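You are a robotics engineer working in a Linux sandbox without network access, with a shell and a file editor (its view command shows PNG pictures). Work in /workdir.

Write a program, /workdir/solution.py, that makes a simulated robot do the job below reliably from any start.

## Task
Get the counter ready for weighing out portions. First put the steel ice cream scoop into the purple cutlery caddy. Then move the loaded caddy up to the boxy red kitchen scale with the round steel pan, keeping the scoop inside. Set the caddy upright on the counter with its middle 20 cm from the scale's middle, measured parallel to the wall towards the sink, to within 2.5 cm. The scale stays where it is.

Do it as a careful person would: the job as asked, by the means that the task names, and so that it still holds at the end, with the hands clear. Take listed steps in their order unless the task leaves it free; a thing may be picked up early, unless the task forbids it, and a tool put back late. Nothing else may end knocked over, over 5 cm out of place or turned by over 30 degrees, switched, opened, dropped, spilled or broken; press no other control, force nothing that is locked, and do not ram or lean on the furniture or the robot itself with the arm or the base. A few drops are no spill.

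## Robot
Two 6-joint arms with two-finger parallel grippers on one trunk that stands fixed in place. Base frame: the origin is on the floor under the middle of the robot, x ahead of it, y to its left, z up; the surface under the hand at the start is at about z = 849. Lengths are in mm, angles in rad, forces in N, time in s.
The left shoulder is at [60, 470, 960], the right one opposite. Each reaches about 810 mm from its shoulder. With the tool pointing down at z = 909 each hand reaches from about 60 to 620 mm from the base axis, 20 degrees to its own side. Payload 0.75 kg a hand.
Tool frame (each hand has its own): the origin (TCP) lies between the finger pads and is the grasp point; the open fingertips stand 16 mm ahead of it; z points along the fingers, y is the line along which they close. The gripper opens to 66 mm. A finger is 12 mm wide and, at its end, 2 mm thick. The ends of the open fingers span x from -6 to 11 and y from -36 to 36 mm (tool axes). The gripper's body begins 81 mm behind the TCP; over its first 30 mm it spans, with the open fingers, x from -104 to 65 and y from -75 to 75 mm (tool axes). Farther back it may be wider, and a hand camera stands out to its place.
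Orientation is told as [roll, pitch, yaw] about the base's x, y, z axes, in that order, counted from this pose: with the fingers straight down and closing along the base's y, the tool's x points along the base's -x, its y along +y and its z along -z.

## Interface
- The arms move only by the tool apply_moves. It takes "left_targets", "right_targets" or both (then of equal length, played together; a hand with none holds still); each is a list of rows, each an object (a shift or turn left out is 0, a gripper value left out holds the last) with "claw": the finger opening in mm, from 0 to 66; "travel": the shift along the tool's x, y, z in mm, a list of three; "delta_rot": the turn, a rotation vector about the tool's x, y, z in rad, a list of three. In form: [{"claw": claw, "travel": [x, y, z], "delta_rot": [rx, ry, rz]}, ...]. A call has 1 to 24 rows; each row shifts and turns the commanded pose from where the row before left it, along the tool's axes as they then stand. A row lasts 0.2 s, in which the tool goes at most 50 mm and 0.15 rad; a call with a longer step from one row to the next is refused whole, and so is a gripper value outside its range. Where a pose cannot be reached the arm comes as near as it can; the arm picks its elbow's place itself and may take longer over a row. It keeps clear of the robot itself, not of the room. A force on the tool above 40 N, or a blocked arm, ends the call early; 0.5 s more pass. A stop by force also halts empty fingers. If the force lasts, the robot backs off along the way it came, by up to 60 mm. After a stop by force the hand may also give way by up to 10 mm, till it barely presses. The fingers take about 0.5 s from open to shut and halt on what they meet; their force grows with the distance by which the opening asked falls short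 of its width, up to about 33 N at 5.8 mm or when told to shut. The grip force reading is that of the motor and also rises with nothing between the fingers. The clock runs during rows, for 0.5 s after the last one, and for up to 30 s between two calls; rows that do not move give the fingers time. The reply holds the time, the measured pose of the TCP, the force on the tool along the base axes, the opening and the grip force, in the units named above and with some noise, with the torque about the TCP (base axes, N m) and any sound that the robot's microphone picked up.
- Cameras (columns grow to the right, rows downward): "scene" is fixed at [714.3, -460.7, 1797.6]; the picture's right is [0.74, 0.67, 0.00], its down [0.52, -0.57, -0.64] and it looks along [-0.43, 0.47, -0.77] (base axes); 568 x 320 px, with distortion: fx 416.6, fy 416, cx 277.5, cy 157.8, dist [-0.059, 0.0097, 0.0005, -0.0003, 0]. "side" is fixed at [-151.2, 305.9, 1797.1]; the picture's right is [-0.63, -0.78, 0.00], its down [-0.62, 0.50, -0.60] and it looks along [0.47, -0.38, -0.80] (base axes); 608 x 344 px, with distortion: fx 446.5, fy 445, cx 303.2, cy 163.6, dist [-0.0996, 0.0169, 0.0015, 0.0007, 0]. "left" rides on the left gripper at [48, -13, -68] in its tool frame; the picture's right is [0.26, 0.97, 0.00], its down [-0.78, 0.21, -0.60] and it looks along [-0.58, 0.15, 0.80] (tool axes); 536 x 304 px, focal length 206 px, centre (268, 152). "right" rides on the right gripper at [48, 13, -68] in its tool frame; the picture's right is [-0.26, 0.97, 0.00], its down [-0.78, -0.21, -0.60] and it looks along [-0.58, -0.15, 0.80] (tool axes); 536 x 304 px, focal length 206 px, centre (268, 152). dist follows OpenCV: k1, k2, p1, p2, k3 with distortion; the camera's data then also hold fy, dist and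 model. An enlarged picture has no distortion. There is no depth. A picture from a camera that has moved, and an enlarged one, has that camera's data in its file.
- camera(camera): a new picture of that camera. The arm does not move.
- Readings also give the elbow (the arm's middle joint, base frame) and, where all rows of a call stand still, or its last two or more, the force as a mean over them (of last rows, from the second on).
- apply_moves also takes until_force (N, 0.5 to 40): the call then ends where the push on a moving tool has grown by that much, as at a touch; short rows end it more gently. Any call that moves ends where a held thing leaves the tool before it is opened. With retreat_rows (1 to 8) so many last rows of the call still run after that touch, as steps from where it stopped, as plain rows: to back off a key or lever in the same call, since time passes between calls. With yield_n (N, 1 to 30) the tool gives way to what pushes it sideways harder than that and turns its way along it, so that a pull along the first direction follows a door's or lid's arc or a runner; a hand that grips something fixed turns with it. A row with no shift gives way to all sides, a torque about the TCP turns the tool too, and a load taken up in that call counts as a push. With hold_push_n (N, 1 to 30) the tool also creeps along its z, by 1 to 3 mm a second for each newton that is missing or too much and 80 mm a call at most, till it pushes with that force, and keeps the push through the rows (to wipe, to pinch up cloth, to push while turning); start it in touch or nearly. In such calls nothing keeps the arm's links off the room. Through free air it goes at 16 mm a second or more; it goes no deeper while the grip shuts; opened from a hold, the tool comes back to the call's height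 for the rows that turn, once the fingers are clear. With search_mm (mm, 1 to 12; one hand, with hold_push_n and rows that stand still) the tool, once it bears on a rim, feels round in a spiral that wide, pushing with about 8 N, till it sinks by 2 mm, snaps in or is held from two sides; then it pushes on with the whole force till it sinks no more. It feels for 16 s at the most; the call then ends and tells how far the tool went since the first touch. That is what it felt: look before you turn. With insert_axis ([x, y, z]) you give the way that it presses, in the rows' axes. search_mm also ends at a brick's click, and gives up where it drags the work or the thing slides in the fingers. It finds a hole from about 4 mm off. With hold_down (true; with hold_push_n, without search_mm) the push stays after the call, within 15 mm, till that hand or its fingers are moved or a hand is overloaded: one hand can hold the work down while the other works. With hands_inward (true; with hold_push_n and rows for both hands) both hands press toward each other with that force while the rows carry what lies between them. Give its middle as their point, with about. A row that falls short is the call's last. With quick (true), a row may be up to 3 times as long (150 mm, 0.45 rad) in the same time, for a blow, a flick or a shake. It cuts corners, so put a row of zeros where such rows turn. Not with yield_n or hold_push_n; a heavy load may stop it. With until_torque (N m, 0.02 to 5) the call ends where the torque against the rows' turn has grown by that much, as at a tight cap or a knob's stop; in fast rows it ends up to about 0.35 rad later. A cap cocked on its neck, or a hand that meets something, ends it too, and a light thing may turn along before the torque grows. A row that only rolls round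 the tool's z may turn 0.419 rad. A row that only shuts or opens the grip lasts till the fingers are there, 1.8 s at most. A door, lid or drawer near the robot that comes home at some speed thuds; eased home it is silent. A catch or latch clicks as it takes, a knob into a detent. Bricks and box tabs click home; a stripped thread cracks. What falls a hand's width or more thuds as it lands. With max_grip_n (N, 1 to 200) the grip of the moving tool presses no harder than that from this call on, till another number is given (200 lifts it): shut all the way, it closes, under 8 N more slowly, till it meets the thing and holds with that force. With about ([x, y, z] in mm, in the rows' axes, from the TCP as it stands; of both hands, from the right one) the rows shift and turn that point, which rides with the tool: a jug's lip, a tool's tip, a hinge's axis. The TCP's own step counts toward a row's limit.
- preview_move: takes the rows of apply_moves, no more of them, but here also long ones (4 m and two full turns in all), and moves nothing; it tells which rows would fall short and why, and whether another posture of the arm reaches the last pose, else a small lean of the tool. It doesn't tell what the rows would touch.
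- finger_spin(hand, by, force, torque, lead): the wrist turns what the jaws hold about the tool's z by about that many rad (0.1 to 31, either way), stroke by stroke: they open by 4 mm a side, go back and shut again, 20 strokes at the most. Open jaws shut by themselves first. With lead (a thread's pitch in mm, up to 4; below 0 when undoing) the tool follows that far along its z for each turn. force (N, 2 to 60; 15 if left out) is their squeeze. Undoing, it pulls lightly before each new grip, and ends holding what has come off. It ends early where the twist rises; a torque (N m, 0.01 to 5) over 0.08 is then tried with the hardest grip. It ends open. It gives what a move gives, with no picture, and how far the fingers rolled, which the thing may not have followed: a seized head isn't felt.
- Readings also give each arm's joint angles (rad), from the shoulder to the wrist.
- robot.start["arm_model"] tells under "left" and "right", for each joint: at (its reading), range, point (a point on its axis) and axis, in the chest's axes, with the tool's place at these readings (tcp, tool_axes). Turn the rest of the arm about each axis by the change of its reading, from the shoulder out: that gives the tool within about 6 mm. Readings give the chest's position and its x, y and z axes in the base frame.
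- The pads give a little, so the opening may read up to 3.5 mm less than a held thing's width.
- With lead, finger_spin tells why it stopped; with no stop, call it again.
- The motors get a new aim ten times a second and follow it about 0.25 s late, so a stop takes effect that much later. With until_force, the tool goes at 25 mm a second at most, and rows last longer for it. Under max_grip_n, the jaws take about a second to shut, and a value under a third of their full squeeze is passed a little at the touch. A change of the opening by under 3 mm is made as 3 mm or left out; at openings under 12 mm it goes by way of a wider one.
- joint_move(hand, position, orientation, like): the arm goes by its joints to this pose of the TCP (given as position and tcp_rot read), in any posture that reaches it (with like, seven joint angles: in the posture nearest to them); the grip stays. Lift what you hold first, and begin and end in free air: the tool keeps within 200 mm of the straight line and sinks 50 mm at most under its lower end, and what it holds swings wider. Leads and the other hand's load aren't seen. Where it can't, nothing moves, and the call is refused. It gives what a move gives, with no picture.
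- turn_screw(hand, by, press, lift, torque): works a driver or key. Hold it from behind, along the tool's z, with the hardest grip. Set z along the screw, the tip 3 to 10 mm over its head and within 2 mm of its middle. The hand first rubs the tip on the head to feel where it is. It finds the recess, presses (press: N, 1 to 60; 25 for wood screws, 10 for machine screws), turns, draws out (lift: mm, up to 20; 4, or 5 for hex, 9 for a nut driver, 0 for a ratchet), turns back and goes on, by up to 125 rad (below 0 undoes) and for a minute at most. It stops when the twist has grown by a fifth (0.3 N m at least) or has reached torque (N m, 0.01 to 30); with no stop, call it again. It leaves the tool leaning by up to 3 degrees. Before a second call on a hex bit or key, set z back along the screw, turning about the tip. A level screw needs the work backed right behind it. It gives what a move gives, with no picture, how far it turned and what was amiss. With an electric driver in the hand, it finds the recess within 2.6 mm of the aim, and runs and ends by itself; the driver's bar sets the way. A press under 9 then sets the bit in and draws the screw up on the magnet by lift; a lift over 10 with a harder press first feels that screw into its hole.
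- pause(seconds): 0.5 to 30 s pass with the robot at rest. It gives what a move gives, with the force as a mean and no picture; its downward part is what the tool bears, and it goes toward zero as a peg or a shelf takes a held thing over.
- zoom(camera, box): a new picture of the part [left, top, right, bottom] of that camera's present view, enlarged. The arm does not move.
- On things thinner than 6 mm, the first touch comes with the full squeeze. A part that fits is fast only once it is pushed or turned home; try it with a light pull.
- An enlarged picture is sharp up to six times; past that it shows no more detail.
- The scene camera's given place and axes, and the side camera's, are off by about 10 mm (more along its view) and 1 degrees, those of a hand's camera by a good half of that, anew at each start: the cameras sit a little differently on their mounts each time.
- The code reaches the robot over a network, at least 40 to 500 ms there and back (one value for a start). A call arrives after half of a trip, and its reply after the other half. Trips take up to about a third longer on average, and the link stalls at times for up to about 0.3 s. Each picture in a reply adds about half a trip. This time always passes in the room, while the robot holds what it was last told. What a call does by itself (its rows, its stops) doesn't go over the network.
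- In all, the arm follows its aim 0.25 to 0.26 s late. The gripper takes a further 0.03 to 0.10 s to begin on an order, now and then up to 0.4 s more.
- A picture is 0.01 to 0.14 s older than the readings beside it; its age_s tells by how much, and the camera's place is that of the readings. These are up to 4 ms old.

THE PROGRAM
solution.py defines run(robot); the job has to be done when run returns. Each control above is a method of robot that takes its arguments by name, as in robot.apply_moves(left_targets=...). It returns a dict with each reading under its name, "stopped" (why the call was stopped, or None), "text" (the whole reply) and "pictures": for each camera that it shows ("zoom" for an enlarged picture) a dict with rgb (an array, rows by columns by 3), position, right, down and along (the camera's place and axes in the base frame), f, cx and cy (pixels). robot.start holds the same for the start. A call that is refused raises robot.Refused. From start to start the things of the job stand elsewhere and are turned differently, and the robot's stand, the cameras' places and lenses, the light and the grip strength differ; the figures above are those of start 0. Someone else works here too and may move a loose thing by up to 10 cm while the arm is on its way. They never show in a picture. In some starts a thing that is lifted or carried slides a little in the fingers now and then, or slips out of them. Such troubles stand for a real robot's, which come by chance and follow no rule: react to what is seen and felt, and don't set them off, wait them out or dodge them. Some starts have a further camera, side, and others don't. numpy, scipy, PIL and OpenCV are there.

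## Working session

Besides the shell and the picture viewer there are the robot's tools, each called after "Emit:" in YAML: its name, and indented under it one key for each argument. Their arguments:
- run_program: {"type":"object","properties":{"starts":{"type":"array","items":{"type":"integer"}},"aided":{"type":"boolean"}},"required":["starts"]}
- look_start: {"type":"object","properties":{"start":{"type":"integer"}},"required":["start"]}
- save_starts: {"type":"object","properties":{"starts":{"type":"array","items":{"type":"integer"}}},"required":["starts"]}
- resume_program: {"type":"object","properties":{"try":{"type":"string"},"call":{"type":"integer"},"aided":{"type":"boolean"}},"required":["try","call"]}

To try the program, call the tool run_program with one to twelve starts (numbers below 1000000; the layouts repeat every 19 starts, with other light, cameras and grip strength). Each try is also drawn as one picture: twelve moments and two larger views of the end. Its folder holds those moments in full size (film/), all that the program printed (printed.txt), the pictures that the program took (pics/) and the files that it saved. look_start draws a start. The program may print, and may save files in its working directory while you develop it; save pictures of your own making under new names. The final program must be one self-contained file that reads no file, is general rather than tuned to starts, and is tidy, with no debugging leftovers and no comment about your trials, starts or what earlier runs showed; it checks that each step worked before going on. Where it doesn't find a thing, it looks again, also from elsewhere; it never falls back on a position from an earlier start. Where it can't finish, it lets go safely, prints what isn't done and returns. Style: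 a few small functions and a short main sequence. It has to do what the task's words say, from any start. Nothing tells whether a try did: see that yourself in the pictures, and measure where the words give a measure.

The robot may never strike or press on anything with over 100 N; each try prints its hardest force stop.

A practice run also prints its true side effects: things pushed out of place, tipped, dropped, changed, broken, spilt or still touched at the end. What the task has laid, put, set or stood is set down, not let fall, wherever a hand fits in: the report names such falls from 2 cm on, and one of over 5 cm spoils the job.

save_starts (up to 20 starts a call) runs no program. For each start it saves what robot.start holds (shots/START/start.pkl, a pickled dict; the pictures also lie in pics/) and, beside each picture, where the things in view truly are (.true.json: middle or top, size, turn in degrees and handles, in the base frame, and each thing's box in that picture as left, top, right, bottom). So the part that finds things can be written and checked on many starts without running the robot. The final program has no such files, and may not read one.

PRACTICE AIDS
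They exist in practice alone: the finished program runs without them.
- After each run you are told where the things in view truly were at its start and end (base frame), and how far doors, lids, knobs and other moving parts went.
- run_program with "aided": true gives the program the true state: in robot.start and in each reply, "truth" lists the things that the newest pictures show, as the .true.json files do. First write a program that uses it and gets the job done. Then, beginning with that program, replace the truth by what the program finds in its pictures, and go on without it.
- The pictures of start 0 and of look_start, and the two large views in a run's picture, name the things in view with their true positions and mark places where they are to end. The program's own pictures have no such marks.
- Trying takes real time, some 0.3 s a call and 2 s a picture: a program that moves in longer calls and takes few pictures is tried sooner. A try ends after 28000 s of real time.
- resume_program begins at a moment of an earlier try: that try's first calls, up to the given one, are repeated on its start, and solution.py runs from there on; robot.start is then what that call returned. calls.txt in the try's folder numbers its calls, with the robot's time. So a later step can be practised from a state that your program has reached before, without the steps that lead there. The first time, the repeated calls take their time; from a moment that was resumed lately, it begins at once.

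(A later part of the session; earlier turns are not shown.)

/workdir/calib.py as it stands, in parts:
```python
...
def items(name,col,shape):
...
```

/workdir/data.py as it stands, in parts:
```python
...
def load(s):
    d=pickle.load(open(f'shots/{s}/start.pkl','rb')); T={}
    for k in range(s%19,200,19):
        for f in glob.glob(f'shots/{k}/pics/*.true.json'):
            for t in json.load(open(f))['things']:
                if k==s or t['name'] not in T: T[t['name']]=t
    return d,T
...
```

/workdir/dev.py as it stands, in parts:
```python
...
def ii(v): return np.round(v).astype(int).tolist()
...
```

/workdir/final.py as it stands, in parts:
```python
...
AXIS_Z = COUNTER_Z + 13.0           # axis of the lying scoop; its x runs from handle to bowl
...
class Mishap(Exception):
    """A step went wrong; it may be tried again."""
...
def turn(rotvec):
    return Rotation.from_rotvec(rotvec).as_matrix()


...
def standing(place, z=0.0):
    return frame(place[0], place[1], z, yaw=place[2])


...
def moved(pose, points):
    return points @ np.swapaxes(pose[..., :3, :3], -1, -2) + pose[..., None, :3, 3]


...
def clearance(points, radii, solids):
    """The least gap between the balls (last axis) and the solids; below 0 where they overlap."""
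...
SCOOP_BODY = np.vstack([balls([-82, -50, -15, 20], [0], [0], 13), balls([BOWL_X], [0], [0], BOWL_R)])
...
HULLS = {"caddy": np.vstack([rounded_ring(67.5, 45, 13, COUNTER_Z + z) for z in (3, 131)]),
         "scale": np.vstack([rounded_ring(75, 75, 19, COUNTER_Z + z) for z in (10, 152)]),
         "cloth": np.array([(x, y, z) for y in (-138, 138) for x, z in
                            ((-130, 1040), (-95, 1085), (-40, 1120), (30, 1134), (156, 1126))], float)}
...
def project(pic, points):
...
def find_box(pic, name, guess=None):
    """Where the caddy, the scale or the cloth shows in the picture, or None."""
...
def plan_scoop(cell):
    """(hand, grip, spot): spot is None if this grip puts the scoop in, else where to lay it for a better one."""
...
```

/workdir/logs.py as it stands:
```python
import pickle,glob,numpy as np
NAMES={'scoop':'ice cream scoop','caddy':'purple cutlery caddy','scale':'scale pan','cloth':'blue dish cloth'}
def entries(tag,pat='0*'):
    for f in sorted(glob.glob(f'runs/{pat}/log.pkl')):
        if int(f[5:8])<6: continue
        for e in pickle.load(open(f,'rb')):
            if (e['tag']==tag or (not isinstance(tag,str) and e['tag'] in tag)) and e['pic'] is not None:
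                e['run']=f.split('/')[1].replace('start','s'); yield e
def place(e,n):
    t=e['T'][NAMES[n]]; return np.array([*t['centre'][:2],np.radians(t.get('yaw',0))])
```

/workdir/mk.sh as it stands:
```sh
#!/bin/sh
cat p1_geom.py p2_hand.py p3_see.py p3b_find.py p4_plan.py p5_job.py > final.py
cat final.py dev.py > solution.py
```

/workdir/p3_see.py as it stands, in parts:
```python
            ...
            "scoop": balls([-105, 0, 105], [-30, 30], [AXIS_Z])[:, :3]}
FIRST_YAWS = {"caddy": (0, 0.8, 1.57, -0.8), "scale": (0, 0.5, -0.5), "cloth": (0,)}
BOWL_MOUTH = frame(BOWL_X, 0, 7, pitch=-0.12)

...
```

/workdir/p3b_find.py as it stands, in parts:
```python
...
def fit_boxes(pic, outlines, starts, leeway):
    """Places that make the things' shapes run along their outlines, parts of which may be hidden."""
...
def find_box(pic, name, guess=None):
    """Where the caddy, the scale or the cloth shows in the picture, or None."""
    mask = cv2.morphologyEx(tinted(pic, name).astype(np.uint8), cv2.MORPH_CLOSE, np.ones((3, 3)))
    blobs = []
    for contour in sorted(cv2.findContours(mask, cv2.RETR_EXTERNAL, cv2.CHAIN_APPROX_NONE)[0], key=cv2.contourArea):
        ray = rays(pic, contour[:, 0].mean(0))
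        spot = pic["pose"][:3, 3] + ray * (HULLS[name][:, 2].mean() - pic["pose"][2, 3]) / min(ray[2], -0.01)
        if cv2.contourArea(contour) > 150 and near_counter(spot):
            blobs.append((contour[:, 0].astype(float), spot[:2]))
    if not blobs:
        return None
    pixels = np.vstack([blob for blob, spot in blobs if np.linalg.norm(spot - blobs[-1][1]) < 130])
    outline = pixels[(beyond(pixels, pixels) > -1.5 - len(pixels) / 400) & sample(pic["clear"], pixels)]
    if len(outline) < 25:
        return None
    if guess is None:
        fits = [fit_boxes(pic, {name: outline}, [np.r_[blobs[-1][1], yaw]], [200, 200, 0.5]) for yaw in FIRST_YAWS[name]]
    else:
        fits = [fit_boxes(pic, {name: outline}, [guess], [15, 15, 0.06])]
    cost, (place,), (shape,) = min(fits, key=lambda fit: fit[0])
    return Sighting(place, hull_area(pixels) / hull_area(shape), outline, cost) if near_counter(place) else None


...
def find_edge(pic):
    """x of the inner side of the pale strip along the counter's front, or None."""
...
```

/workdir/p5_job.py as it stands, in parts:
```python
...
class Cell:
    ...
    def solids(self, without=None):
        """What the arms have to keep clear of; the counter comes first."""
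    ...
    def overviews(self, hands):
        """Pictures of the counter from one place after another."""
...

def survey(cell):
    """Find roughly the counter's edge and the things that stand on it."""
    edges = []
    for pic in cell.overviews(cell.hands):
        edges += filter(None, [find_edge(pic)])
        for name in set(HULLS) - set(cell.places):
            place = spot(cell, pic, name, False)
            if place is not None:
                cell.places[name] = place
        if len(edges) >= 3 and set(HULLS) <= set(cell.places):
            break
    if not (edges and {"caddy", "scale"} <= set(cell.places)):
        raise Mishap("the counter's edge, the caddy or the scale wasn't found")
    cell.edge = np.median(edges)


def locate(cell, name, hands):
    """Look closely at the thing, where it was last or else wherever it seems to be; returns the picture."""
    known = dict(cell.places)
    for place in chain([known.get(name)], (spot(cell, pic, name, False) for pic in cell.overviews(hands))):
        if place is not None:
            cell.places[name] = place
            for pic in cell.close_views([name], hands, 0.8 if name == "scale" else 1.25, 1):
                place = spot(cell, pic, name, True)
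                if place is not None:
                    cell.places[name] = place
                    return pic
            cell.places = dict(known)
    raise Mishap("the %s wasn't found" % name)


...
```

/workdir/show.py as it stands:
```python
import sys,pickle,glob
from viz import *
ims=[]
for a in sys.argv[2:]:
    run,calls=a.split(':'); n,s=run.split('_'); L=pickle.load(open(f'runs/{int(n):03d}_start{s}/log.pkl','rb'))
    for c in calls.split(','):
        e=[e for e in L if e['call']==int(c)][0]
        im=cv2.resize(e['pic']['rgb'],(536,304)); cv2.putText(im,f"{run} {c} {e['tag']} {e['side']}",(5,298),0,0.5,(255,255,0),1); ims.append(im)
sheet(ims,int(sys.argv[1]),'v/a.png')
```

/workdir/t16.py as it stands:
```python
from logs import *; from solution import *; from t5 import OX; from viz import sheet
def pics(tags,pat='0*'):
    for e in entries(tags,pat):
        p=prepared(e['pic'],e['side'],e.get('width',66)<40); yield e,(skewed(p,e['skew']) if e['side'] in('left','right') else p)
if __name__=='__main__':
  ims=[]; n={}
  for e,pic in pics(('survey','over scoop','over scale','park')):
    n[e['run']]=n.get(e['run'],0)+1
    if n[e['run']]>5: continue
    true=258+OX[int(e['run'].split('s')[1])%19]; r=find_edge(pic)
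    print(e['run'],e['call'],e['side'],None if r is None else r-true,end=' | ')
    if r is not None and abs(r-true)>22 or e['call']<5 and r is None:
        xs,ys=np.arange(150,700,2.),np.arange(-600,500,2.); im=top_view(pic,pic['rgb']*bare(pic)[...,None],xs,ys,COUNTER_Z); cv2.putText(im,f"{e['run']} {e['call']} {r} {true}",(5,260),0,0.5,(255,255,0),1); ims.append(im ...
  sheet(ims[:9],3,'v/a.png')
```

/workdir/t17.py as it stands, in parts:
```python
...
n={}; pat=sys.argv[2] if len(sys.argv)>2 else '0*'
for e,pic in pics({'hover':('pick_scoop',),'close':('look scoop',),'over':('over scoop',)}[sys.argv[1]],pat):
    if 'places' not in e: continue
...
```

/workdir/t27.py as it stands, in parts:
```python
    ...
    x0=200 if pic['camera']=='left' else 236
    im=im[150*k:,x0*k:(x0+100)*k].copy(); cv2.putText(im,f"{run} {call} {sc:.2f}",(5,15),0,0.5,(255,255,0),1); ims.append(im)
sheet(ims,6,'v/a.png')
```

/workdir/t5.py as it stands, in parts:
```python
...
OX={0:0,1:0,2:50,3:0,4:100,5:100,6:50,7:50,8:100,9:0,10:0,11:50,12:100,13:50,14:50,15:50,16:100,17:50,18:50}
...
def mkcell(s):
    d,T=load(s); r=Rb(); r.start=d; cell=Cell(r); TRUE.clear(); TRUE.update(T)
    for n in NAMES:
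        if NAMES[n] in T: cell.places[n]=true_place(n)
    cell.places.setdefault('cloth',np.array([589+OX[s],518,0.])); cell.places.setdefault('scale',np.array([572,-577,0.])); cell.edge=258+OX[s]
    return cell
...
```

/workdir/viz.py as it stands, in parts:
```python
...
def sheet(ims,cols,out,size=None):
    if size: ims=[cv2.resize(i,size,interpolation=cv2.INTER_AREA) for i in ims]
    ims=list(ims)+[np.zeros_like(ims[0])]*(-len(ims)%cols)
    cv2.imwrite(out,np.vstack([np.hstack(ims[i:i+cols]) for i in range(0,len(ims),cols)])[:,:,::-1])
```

View /workdir/runs/016_start21/film.png

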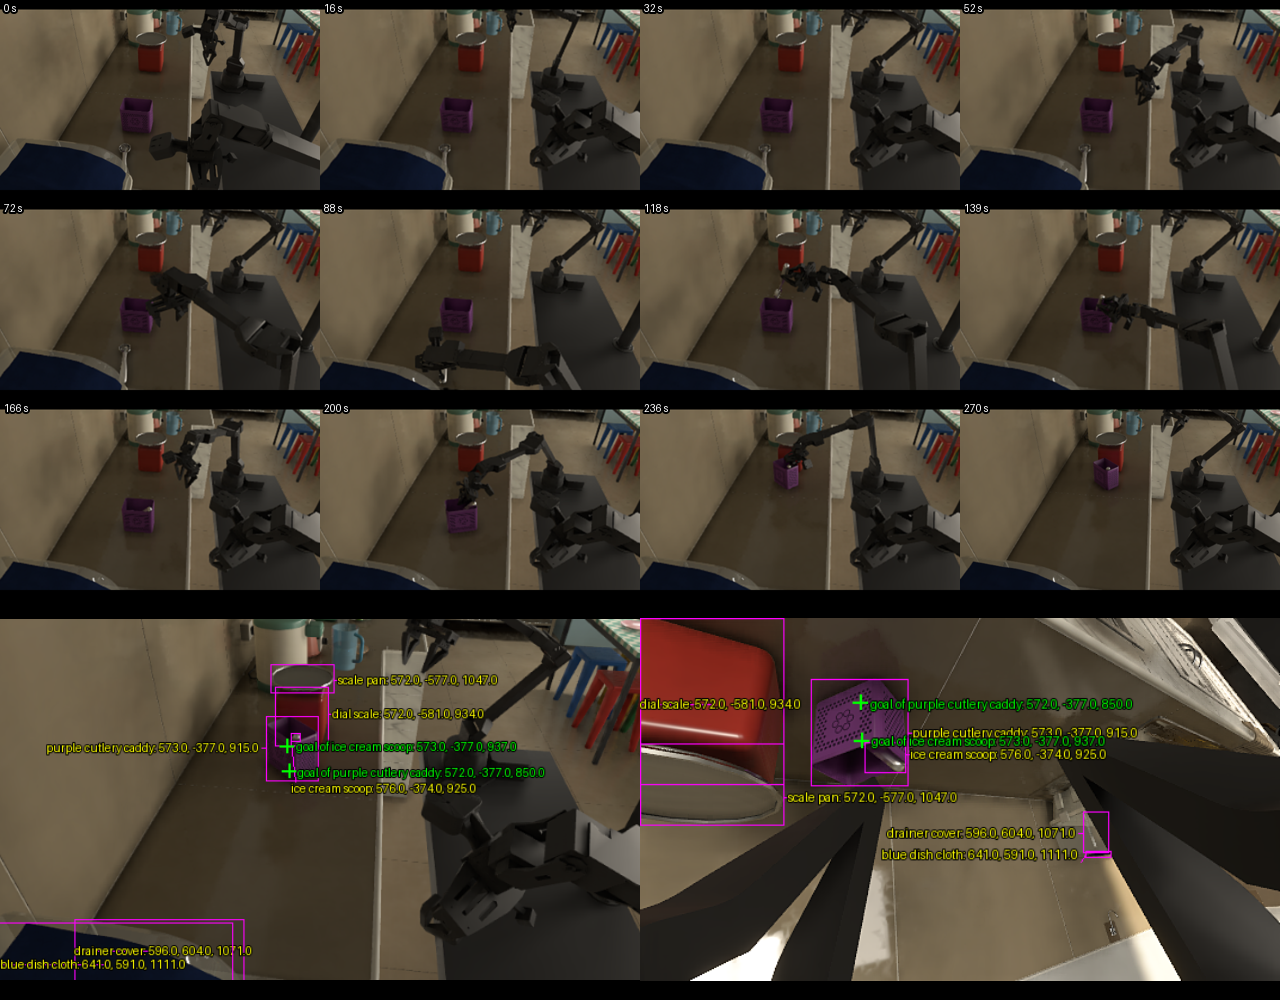

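```bash
cd /workdir; cat > t29.py <<'E'
from t16 import *
import collections
CY={0:568,1:568,2:518,3:468,4:468,5:518,6:518,7:518,8:518,9:518,10:468,11:518,12:518,13:518,14:518,15:518,16:518,17:518,18:568}
def collect():
    n=collections.Counter(); out=[]
    for e,pic in pics(('survey','over scoop','look scoop'),'01[0-9]*'):
        s=int(e['run'].split('s')[1])%19; key=(e['run'],e['tag']); n[key]+=1
        if n[key]>(6 if e['tag']=='survey' else 1) or e['run'][:3] in('011','015'): continue
        out.append((e['run'],e['call'],e['tag'],pic,np.array([589+OX[s],CY[s],0.])))
    return out
if __name__=='__main__':
  D=collect(); pickle.dump(D,open('v/cloth.pkl','wb')); last=None
  for run,call,tag,pic,t in D:
    s=find_box(pic,'cloth')
    if run!=last: print('\n'+run,end=' '); last=run
    if s and s.share>0.3: print(f"{pic['camera'][:2]}{call}{tag[0]} {ii((s.place-t)[:2])} {s.share:.2f} c{s.cost:.0f}".replace(', ',','),end=' | ')
E
python t29.py; python show.py 2 16_21:3,6,7,8 2>&1 | tail -1
```

```text
010_s2 sc5s [30,8] 0.92 c26 | le19o [-82,-26] 0.62 c15 | 
010_s3 le3s [2,-3] 0.90 c18 | le10o [2,-2] 0.92 c17 | 
010_s4 sc5s [50,21] 0.93 c28 | 
010_s5 le3s [3,4] 0.55 c5 | le8s [39,7] 1.01 c19 | le15o [7,10] 0.57 c4 | 
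010_s6 le3s [21,2] 0.68 c6 | le11o [24,12] 0.41 c5 | 
010_s7 sc5s [-70,107] 0.70 c55 | le8s [25,-4] 1.00 c20 | le15o [4,10] 0.41 c9 | 
012_s2 sc7s [23,-7] 0.91 c26 | 
012_s3 le5s [1,-3] 0.90 c18 | sc7s [3,-26] 0.89 c34 | le17o [2,-3] 0.90 c19 | 
012_s5 le5s [4,8] 0.50 c5 | le11s [50,16] 1.06 c16 | le22o [6,5] 0.55 c5 | 
012_s6 le5s [19,-1] 0.66 c5 | si8s [-6,97] 0.83 c33 | 
013_s10 le5s [11,3] 0.90 c20 | sc7s [17,-11] 0.41 c21 | le16o [17,2] 0.94 c19 | 
013_s11 sc7s [54,14] 0.91 c25 | 
013_s12 si8s [15,7] 0.88 c30 | 
013_s6 le5s [19,-1] 0.66 c5 | si8s [-6,97] 0.83 c33 | 
013_s8 sc7s [27,22] 0.86 c20 | 
013_s9 le5s [-11,-7] 0.44 c9 | sc7s [-2,-20] 0.89 c23 | si8s [0,-21] 0.99 c16 | le17o [2,-9] 0.49 c10 | 
014_s13 sc7s [14,47] 0.89 c24 | 
014_s14 sc7s [3,-40] 0.84 c31 | 
014_s15 si8s [29,6] 0.85 c31 | 
014_s16 le11s [19,16] 1.01 c16 | 
014_s17 le5s [9,-1] 0.47 c5 | si8s [47,-5] 0.94 c14 | le17o [10,-2] 0.47 c5 | 
014_s18 sc7s [6,9] 0.57 c18 | le11s [10,3] 0.99 c24 | le22o [-31,-40] 0.31 c72 | 
016_s19 le5s [8,-3] 0.38 c9 | le11s [5,0] 0.99 c17 | le22o [13,-3] 0.36 c9 | 
016_s20 si8s [10,20] 0.84 c35 | 
016_s21 le5s [10,24] 0.45 c5 | si8s [-11,149] 0.74 c38 | le19o [14,1] 0.41 c5 | 
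016_s22 le5s [2,0] 0.94 c18 | sc7s [17,10] 0.92 c36 | le16o [1,-1] 0.94 c17 | 
016_s23 sc7s [0,-57] 0.60 c21 | si8s [11,7] 0.44 c19 | le11s [40,12] 1.03 c9 | 
016_s24 si8s [20,8] 0.88 c31 | 
016_s26 sc7s [-4,12] 0.79 c38 | 
016_s33 sc7s [11,-11] 0.89 c29 | IndexError: list index out of range
```

```bash
cd /workdir; python - <<'E'
from t16 import *
D=pickle.load(open('v/cloth.pkl','rb')); ims=[]
for e in entries(('survey',),'013_start9'):
    for k,t in e['T'].items():
        if 'drain' in k and e['call']>7: print(t)
for run,call,tag,pic,t in D:
    if (run,call) in (('012_s5',11),('016_s23',11),('014_s16',11),('016_s19',11),('016_s21',5),('016_s21',8),('010_s2',19),('016_s22',5),('016_s23',5)):
        s=find_box(pic,'cloth'); im=np.uint8(255*(pic['rgb']/255.)**0.7)
        def draw(p,c): cv2.polylines(im,[cv2.convexHull(np.int32((project(pic,moved(standing(p),HULLS['cloth']))+.5)))],True,c,1)
        draw(t,(0,255,0))
        if s: draw(s.place,(255,255,0))
        im=cv2.resize(im,(536,304)); cv2.putText(im,f"{run} {call}",(5,298),0,0.5,(255,255,0),1); ims.append(im)
sheet(ims,3,'v/a.png')
E
```

```text
{'name': 'drainer cover', 'centre': [539.0, 528.0, 1071.0], 'handles': [[440.0, 528.0, 983.0]], 'moves': 'turns', 'axis': [0.0, 1.0, 0.0], 'pivot': [668.0, 528.0, 1129.0], 'now': -0.0, 'shut_open': [0.0, 112.0]}
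{'name': 'covered dish drainer', 'centre': [638.0, 528.0, 990.0], 'size': [368.0, 378.0, 273.0], 'yaw': 0.0, 'tilt': 0, 'foot_top_z': [853.0, 1126.0]}
```

View /workdir/v/a.png

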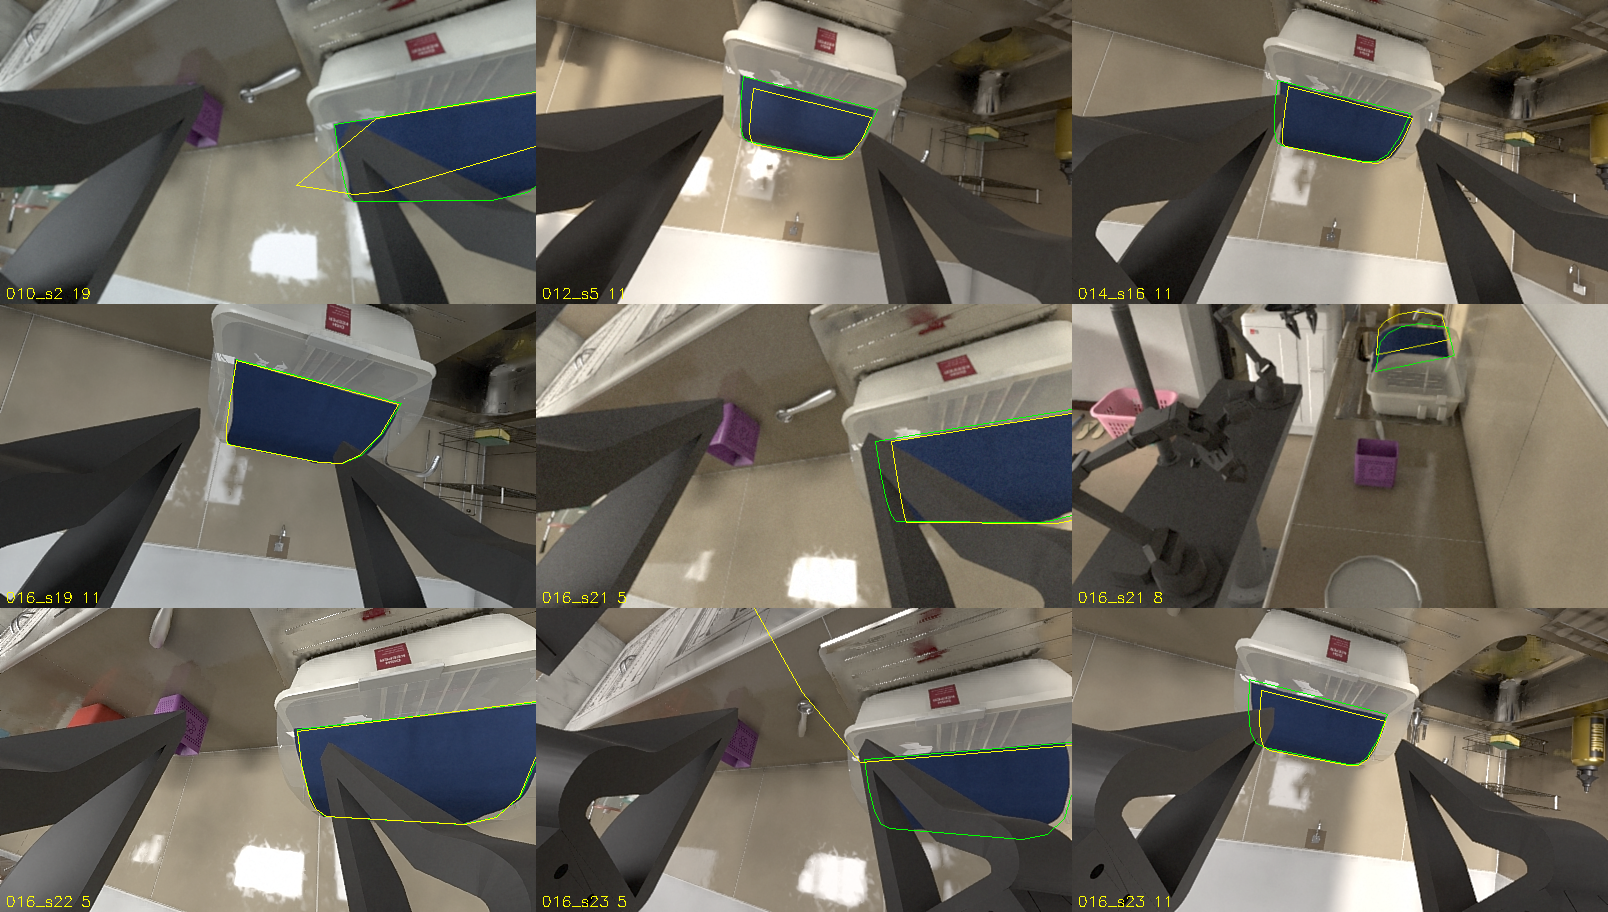

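```bash
cd /workdir; python - <<'E'
s=open('p3_see.py').read()
s=s.replace('''FIRST_YAWS = {"caddy": (0, 0.8, 1.57, -0.8), "scale": (0, 0.5, -0.5), "cloth": (0,)}
''','''# Where the fits begin, counted from the middle of the coloured patch, and how freely each thing may turn.
FIRST_TRIES = {"caddy": [(0, 0, yaw) for yaw in (0, 0.8, 1.57, -0.8)], "scale": [(0, 0, yaw) for yaw in (0, 0.5, -0.5)],
               "cloth": [(x, 0, 0) for x in (60, 0, -60, -120)]}
YAW_LEEWAY = {"caddy": 0.5, "scale": 0.5, "cloth": 0.03}
''')
open('p3_see.py','w').write(s)
s=open('p3b_find.py').read()
s=s.replace('''        fits = [fit_boxes(pic, {name: outline}, [np.r_[blobs[-1][1], yaw]], [200, 200, 0.5]) for yaw in FIRST_YAWS[name]]
''','''        starts = np.r_[blobs[-1][1], 0] + FIRST_TRIES[name]
        fits = [fit_boxes(pic, {name: outline}, [start], [200, 200, YAW_LEEWAY[name]]) for start in starts]
''')
open('p3b_find.py','w').write(s)
s=open('p5_job.py').read()
i=s.index('def survey'); j=s.index('def locate')
s=s[:i]+'''def survey(cell):
    """Find the counter's edge and, each from its best picture, the things that stand on it."""
    edges, best = [], dict.fromkeys(HULLS, 0.0)
    for pic in cell.overviews(cell.hands):
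        edges += filter(None, [find_edge(pic)])
        for name in HULLS:
            seen = find_box(pic, name)
            worth = min(seen.share, 1) - seen.cost / 100 - 0.3 * (pic["camera"] not in ("left", "right")) if seen else 0
            if worth > best[name]:
                best[name], cell.places[name] = worth, seen.place
        if len(edges) >= 3 and min(best.values()) > 0.2 and best["cloth"] > 0.7:
            break
    if not (edges and best["caddy"] and best["scale"]):
        raise Mishap("the counter's edge, the caddy or the scale wasn't found")
    cell.edge = np.median(edges)


'''+s[j:]
open('p5_job.py','w').write(s)
E
./mk.sh; python t29.py; cat > t30.py <<'E'
from t5 import *
from t29 import CY
rng=np.random.default_rng(int(sys.argv[1])); N=int(sys.argv[2]); bad=0; tot=0
for s in map(int,sys.argv[3:]) if len(sys.argv)>3 else range(19):
    cell=mkcell(s); cell.places['cloth']=np.array([589+OX[s],CY[s],0.]); p0=cell.places['scoop'].copy(); out=[]
    for k in range(N):
        a=rng.uniform(0,6.283); p=p0+np.r_[rng.uniform(50,100)*np.array([np.cos(a),np.sin(a)]),rng.normal()*.15]
        body=moved(standing(p,AXIS_Z),SCOOP_BODY[:,:3])
        if clearance(body,SCOOP_BODY[:,3],cell.solids()[1:])<10 or body[:,0].min()<cell.edge+15: continue
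        cell.places['scoop']=p; tot+=1
        try: plan_scoop(cell)
        except Mishap: bad+=1; out.append(ii(p*[1,1,57.3]))
    if out: print(s,out,flush=True)
print(bad,tot)
E
echo; time python t30.py 0 8
```

```text
010_s2 le3s [7,19] 0.32 c5 | sc5s [32,8] 0.92 c26 | le19o [4,15] 0.47 c6 | 
010_s3 le3s [2,-3] 0.90 c18 | le10o [2,-3] 0.92 c17 | 
010_s4 le3s [18,47] 0.51 c3 | sc5s [49,21] 0.93 c28 | le11o [15,45] 0.50 c4 | 
010_s5 le3s [2,6] 0.54 c5 | le8s [41,8] 1.02 c18 | le15o [6,13] 0.56 c4 | 
010_s6 le3s [20,5] 0.67 c6 | le11o [23,16] 0.40 c5 | 
010_s7 le3s [1,16] 0.34 c7 | sc5s [3,-15] 0.38 c51 | le8s [25,-4] 1.01 c20 | le15o [4,11] 0.41 c8 | 
012_s2 le5s [6,18] 0.31 c5 | sc7s [25,-7] 0.91 c26 | le16o [4,19] 0.30 c5 | 
012_s3 le5s [1,-3] 0.90 c18 | sc7s [6,-26] 0.89 c34 | le17o [2,-3] 0.90 c19 | 
012_s5 le5s [3,11] 0.49 c5 | le11s [51,16] 1.06 c15 | le22o [5,9] 0.54 c6 | 
012_s6 le5s [20,0] 0.66 c4 | si8s [-1,96] 0.84 c34 | le19o [22,16] 0.34 c4 | 
013_s10 le5s [12,3] 0.90 c20 | sc7s [16,-11] 0.41 c21 | le16o [17,2] 0.94 c19 | 
013_s11 sc7s [52,14] 0.90 c25 | le16o [-10,-14] 0.36 c5 | 
013_s12 le5s [14,24] 0.43 c4 | si8s [17,8] 0.88 c30 | le17o [8,22] 0.42 c3 | 
013_s6 le5s [20,0] 0.66 c4 | si8s [-1,96] 0.84 c34 | le19o [20,15] 0.33 c4 | 
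013_s8 le5s [5,8] 0.44 c4 | sc7s [28,22] 0.86 c20 | le16o [7,8] 0.43 c4 | 
013_s9 le5s [-12,-5] 0.43 c9 | sc7s [1,-19] 0.90 c23 | si8s [0,-21] 0.99 c16 | le17o [0,-7] 0.48 c10 | 
014_s13 sc7s [17,46] 0.89 c25 | 
014_s14 sc7s [5,-40] 0.84 c31 | 
014_s15 le5s [-9,4] 0.36 c7 | si8s [27,6] 0.86 c32 | le17o [-11,4] 0.35 c7 | 
014_s16 le5s [7,12] 0.32 c5 | le11s [20,16] 1.01 c16 | le22o [8,13] 0.37 c4 | 
014_s17 le5s [8,1] 0.46 c5 | si8s [47,-4] 0.94 c14 | le17o [9,1] 0.46 c5 | 
014_s18 sc7s [6,9] 0.57 c18 | le11s [10,3] 0.99 c23 | le22o [-5,-41] 0.38 c5 | 
016_s19 le5s [8,-3] 0.38 c9 | le11s [5,0] 0.99 c17 | le22o [12,-3] 0.36 c9 | 
016_s20 le5s [-13,-58] 0.35 c15 | si8s [13,19] 0.84 c35 | 
016_s21 le5s [10,25] 0.45 c5 | si8s [-10,141] 0.74 c38 | le19o [13,5] 0.41 c5 | 
016_s22 le5s [2,-1] 0.94 c18 | sc7s [18,10] 0.92 c36 | le16o [1,-1] 0.94 c17 | 
016_s23 le5s [1,41] 0.41 c26 | sc7s [1,11] 0.65 c16 | si8s [10,8] 0.44 c20 | le11s [40,13] 1.03 c9 | le22o [-7,-10] 0.54 c7 | 
016_s24 si8s [21,7] 0.88 c31 | 
016_s26 sc7s [-4,10] 0.78 c38 | 
016_s33 le5s [11,19] 0.37 c5 | sc7s [11,-12] 0.89 c29 | le16o [12,18] 0.37 c5 | 
4 [[689, 65, 133], [629, 213, 154], [611, 200, 153], [666, 101, 150], [706, 132, 147], [667, 100, 157], [680, 150, 155]]
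6 [[448, 129, 82]]
8 [[653, 188, -117], [589, 99, -128], [627, 184, -121]]
10 [[570, 5, -182], [585, 52, -164], [553, 6, -177], [561, -8, -185], [557, 20, -159]]
13 [[570, -36, 139], [563, -9, 128]]
15 [[674, 129, 134]]
16 [[502, 73, -159]]
20 116
real	2m6.861s
user	2m4.023s
sys	0m2.577s
```

```bash
cd /workdir && ./mk.sh; wc -l p*.py final.py; cat p1_geom.py p2_hand.py
```

```text
   129 p1_geom.py
   161 p2_hand.py
   113 p3_see.py
   178 p3b_find.py
   154 p4_plan.py
   331 p5_job.py
  1066 final.py
  2132 total
"""Put the ice cream scoop into the cutlery caddy, then set the caddy beside the scale.

Lengths are in mm and angles in rad. A pose is a 4x4 matrix in the base frame, and the
place of a thing on the counter is (x, y, yaw).
"""
from collections import namedtuple
from contextlib import suppress
from itertools import chain

import cv2
import numpy as np
from scipy.optimize import least_squares
from scipy.spatial.transform import Rotation, Slerp

COUNTER_Z, COUNTER_DEPTH = 849.0, 530.0
RIM_Z, CADDY_HALF = COUNTER_Z + 132.0, np.array([66.0, 43.5])
AXIS_Z = COUNTER_Z + 13.0           # axis of the lying scoop; its x runs from handle to bowl
BOWL_X, BOWL_R = 71.0, 24.0
GOAL_OFFSET = np.array([0.0, 200.0])  # from the scale's middle along the wall, towards the sink
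UPPER_ARM, FOREARM, WRIST_TO_TCP = 305.9, 300.0, 200.0
JOINT_RANGE = np.array([[-1.6, -1.0, -9, -2.2, 0.2, -3.05], [1.6, 1.417, 9, 2.2, 2.2, 3.05]])
OPEN, PINCH = 66.0, 44.0              # finger openings: all the way, and astride the caddy's wall


class Mishap(Exception):
    """A step went wrong; it may be tried again."""


# ---------------------------------------------------------------- geometry

def grid(*axes):
    return [a.ravel() for a in np.meshgrid(*axes, indexing="ij")]


def turn(rotvec):
    return Rotation.from_rotvec(rotvec).as_matrix()


def frame(x=0.0, y=0.0, z=0.0, roll=0.0, pitch=0.0, yaw=0.0):
    """A pose, or an array of poses where the arguments are arrays."""
    v = np.stack(np.broadcast_arrays(x, y, z, roll, pitch, yaw), -1).astype(float)
    pose = np.tile(np.eye(4), v.shape[:-1] + (1, 1))
    angles = v[..., 3:].reshape(-1, 3)
    pose[..., :3, :3] = Rotation.from_euler("xyz", angles).as_matrix().reshape(v.shape[:-1] + (3, 3))
    pose[..., :3, 3] = v[..., :3]
    return pose


def standing(place, z=0.0):
    return frame(place[0], place[1], z, yaw=place[2])


def place_of(pose):
    return np.stack([pose[..., 0, 3], pose[..., 1, 3], np.arctan2(pose[..., 1, 0], pose[..., 0, 0])], -1)


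def raised(pose, height=60.0):
    return frame(z=height) @ pose


def backed(tool, height=60.0, slant=0.55):
    """The tool pose raised, and drawn back by about that share of its lean."""
    pose = raised(tool, height)
    pose[..., :2, 3] -= slant * height * pose[..., :2, 2]
    return pose


def rotated(pose, rotvec):
    """The pose turned on the spot about the base's axes."""
    pose = np.array(pose)
    pose[..., :3, :3] = turn(rotvec) @ pose[..., :3, :3]
    return pose


def moved(pose, points):
    return points @ np.swapaxes(pose[..., :3, :3], -1, -2) + pose[..., None, :3, 3]


def balls(xs, ys, zs, radius=0.0):
    """Rows of (x, y, z, radius), from which bodies are made for clearance checks."""
    return np.column_stack(grid(xs, ys, zs, [radius])).astype(float)


def carried(body, grip):
    """A held thing's body in the tool frame; grip is the tool's pose in the thing's frame."""
    points = moved(np.linalg.inv(grip), body[:, :3])
    return np.concatenate([points, np.broadcast_to(body[:, 3:], points.shape[:-1] + (1,))], -1)


def rounded_ring(half_x, half_y, radius, z):
    corner, angle = grid(np.arange(4) * np.pi / 2, np.linspace(0, np.pi / 2, 5))
    side_x, side_y = np.sign(np.cos(corner + np.pi / 4)), np.sign(np.sin(corner + np.pi / 4))
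    return np.column_stack([(half_x - radius) * side_x + radius * np.cos(corner + angle),
                            (half_y - radius) * side_y + radius * np.sin(corner + angle),
                            np.full(len(angle), z)])


def solid(place, half_x, half_y, low, high, radius=0.0):
    """An obstacle: an upright box with rounded upright edges."""
    half = np.array([half_x - radius, half_y - radius, (high - low) / 2])
    return np.linalg.inv(standing(place, (low + high) / 2)), half, radius


def clearance(points, radii, solids):
    """The least gap between the balls (last axis) and the solids; below 0 where they overlap."""
    gap = np.full(points.shape[:-2], np.inf)
    for inverse, half, radius in solids:
        d = np.abs(points @ inverse[:3, :3].T + inverse[:3, 3]) - half
        side = np.hypot(np.maximum(d[..., 0], 0), np.maximum(d[..., 1], 0)) - radius
        side += np.minimum(np.maximum(d[..., 0], d[..., 1]), 0)
        apart = np.hypot(np.maximum(side, 0), np.maximum(d[..., 2], 0))
        apart += np.minimum(np.maximum(side, d[..., 2]), 0)
        gap = np.minimum(gap, (apart - radii).min(-1))
    return gap


def fingers(opening):
    rows = (([2], 10, 4), ([-6, 6], -20, 8), ([-14, 14], -50, 12))
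    return np.vstack([balls(xs, [-opening / 2 - r, opening / 2 + r], [z], r) for xs, z, r in rows])


DOWN = frame(pitch=np.pi)
PALM = np.vstack([balls([-35, 35], [-70, -35, 0, 35, 70], [-86], 6),
                  balls([-90, -55], [-15, 15], [-96, -125], 15),
                  balls([48], [-15, 15], [-68, -100], 16),
                  balls([0], [0], [-125, -165], 42)])
FINGER_ENDS = balls([-6, 11], [-20, 20], [16])[:, :3]
SCOOP_BODY = np.vstack([balls([-82, -50, -15, 20], [0], [0], 13), balls([BOWL_X], [0], [0], BOWL_R)])
CADDY_BODY = balls([-58, 0, 58], [-36, 0, 36], [COUNTER_Z + 60, RIM_Z - 10], 9)


# ---------------------------------------------------------------- arms

class Hand:
    """One arm: its kinematics, its moves and its camera."""

    def __init__(self, robot, side):
        self.robot, self.side, self.reading = robot, side, robot.start
        self.shoulder = np.add(robot.start["chest position"], robot.start["arm_model"][side]["point"][1])
        self.skew = np.zeros(3)      # the true orientation against the read one, as last seen
        self.aim = self.pose()       # the commanded pose, as the robot reads it
        self.front = fingers(OPEN)   # the fingers and what they hold, as balls in the tool frame
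        self.origin = None           # while it holds the scoop: the pose in which it picked it up
        self.lens = robot.start["pictures"][side]
        self.mount = np.linalg.inv(self.aim) @ camera_pose(self.lens)

    def pose(self):
        read = frame(*self.reading[self.side + "_position"], *self.reading[self.side + "_tcp_rot"])
        return rotated(read @ DOWN, self.skew)

    def width(self):
        return self.reading[self.side + "_width"]

    def joints(self, tool):
        """Joint angles for tool poses, and how far inside the arm's range they are (about mm)."""
        tool = rotated(tool, -self.skew)
        wrist = tool[..., :3, 3] - WRIST_TO_TCP * tool[..., :3, 2] - self.shoulder
        span = np.linalg.norm(wrist, axis=-1)
        waist = np.arctan2(wrist[..., 1], wrist[..., 0])
        slope = np.arccos(wrist[..., 2] / span)
        upper, fore = (np.arccos(np.clip((a * a + span ** 2 - b * b) / (2 * a * span), -1, 1))
                       for a, b in ((UPPER_ARM, FOREARM), (FOREARM, UPPER_ARM)))
        m = np.swapaxes(frame(pitch=slope + fore, yaw=waist), -1, -2) @ tool
        q = np.stack([waist, slope - upper, slope + fore, np.arctan2(m[..., 1, 2], m[..., 0, 2]),
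                      np.arccos(np.clip(m[..., 2, 2], -1, 1)), np.arctan2(m[..., 2, 1], -m[..., 2, 0])], -1)
        to_stops = np.minimum(q - JOINT_RANGE[0], JOINT_RANGE[1] - q).min(-1)
        return q, np.minimum(UPPER_ARM + FOREARM - 4 - span, 200 * to_stops)

    def links(self, q):
        """Elbow, wrist and tool pose for joint angles."""
        q = np.moveaxis(q, -1, 0)
        elbow = self.shoulder + UPPER_ARM * frame(pitch=q[1], yaw=q[0])[..., :3, 2]
        forearm = frame(pitch=q[2], yaw=q[0])
        wrist = elbow + FOREARM * forearm[..., :3, 2]
        tool = forearm @ frame(pitch=q[4], yaw=q[3]) @ frame(yaw=q[5])
        tool[..., :3, 3] = wrist + WRIST_TO_TCP * tool[..., :3, 2]
        return elbow, wrist, rotated(tool, self.skew)

    def room(self, q, solids, front):
        """Clearance from the solids of forearm, gripper and the balls in front of it, if any."""
        elbow, wrist, tool = self.links(q)
        forearm = np.stack([elbow + t * (wrist - elbow) for t in (0, 0.25, 0.5, 0.75, 1)], -2)
        body = PALM if front is None else np.vstack([PALM, front])
        return np.minimum(clearance(forearm, 35, solids), clearance(moved(tool, body[:, :3]), body[:, 3], solids))

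    def margin(self, tools, solids, front=None):
        """How safely the tool poses can be taken: the lesser of joint range and clearance."""
        q, margin = self.joints(tools)
        ok = margin > 0
        if ok.any():
            margin[ok] = np.minimum(margin[ok], self.room(q[ok], solids, front))
        return margin

    def send(self, rows, **options):
        for first in range(0, len(rows), 24):
            self.reading = self.robot.apply_moves(**{self.side + "_targets": rows[first:first + 24]}, **options)
            if self.reading["stopped"] or "out of reach" in self.reading["text"]:
                self.aim = rotated(self.pose(), -self.skew)
                if self.reading["stopped"]:
                    raise Mishap(self.reading["stopped"])
                return

    def rest(self):
        """Make the measured pose the commanded one, so that the rows start from a known pose."""
        position, orientation, joints = (self.reading[self.side + key] for key in ("_position", "_tcp_rot", "_joint angles"))
        self.aim = rotated(self.pose(), -self.skew)
        with suppress(self.robot.Refused):
            self.reading = self.robot.joint_move(hand=self.side, position=position, orientation=orientation, like=joints)

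    def follow(self, path, step):
        """Lead the commanded pose through the poses of path, by at most step mm a row."""
        path = np.concatenate([self.aim[None], rotated(np.reshape(path, (-1, 4, 4)), -self.skew)])
        points, turns = path[:, :3, 3], Rotation.from_matrix(path[:, :3, :3])
        lengths = np.maximum(np.linalg.norm(np.diff(points, axis=0), axis=1),
                             250 * (turns[:-1].inv() * turns[1:]).magnitude())
        marks = np.r_[0, np.cumsum(lengths + 1e-6)]
        stops = np.linspace(0, marks[-1], int(marks[-1] / step) + 2)
        points = np.column_stack([np.interp(stops, marks, axis) for axis in points.T])
        turns = Slerp(marks, turns)(stops)
        shifts = turns[:-1].inv().apply(np.diff(points, axis=0))
        twists = (turns[:-1].inv() * turns[1:]).as_rotvec()
        self.aim = path[-1]
        self.send([{"travel": s.tolist(), "delta_rot": t.tolist()} for s, t in zip(shifts, twists)] + [{}])

    def nudge(self, goal):
        """Move by what the measured pose lacks of goal, which makes up for sag and friction."""
        pose, aim = self.pose(), rotated(self.aim, self.skew)
        aim[:3, :3] = goal[:3, :3] @ pose[:3, :3].T @ aim[:3, :3]
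        aim[:3, 3] = goal[:3, 3] + np.clip(aim[:3, 3] - pose[:3, 3], -45, 45)
        self.follow(aim, 15)

    def settle(self, goal, within=4.0):
        for _ in range(5):
            self.nudge(goal)
            if np.linalg.norm(self.pose()[:3, 3] - goal[:3, 3]) < within:
                break

    def swing(self, goal, solids, edge):
        """Go to goal along the curve in joint space that keeps best clear of the solids, and that
        keeps the scoop, if it is held, from passing over the counter's edge."""
        self.rest()
        start, end = self.joints(self.pose())[0], self.joints(goal)[0]
        bends = np.random.default_rng(0).normal(size=(300, 1, 6)) * np.linspace(0, 0.6, 300)[:, None, None]
        t = np.linspace(0, 1, 21)[:, None]
        q = start + t * (end - start) + 4 * t * (1 - t) * bends
        tools = self.links(q)[2]
        gap, slack = self.room(q, solids, self.front), self.joints(tools)[1]
        wanted = np.minimum(45, np.minimum(gap[0, 0] + 400 * t[:, 0], gap[0, -1] + 400 * (1 - t[:, 0])))
        cost = (np.maximum(wanted - gap, 0) ** 2 + 4 * np.maximum(15 - slack, 0) ** 2).sum(1)
        if self.origin is not None:
            cost += 0.3 * (np.maximum(edge + 40 - moved(tools, self.front[:, :3])[..., 0].min(-1), 0) ** 2).sum(1)
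        best = (cost + 600 * (bends ** 2).sum((1, 2))).argmin()
        if gap[best].min() < min(0, gap[0, 0] - 5, gap[0, -1] - 5):
            raise Mishap("no clear way for the %s arm" % self.side)
        self.follow(tools[best, 1:], 35 if self.width() > 40 else 25)
        if np.linalg.norm((self.pose() - goal)[:3, 3]) > 90:
            raise Mishap("the %s arm fell short of its goal" % self.side)

    def touch_down(self, goal):
        """Lower the tool to goal and press lightly on till it bears; returns its height over goal."""
        self.nudge(raised(goal, 25))
        self.nudge(raised(goal, 12))
        down = -self.aim[2, :3]
        for calls in range(8):
            before = self.pose()[2, 3]
            self.send([{}] * 6, hold_push_n=2, insert_axis=down.tolist())
            height = self.pose()[2, 3]
            self.aim = raised(self.aim, height - before)
            if calls and before - height < 2 or height < goal[2, 3] - 25:
                break
        return height - goal[2, 3]

    def claw(self, opening):
        self.send([{"claw": opening}, {}, {}])

    def release(self, opening):
        """Open the fingers that far, rise straight off the thing and open them all the way."""
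        self.claw(opening)
        self.front, self.origin = fingers(OPEN), None
        self.settle(raised(self.pose(), 30), 12)
        self.settle(backed(self.pose(), 40), 12)
        self.claw(OPEN)

    def picture(self):
        """A picture from the hand's camera, with the camera's orientation set right."""
        holding = self.width() < 40
        pic = prepared(self.robot.camera(camera=self.side)["pictures"][self.side], self.side, holding)
        if not holding:
            self.skew = camera_skew(pic, self.skew)
        return skewed(pic, self.skew)
```

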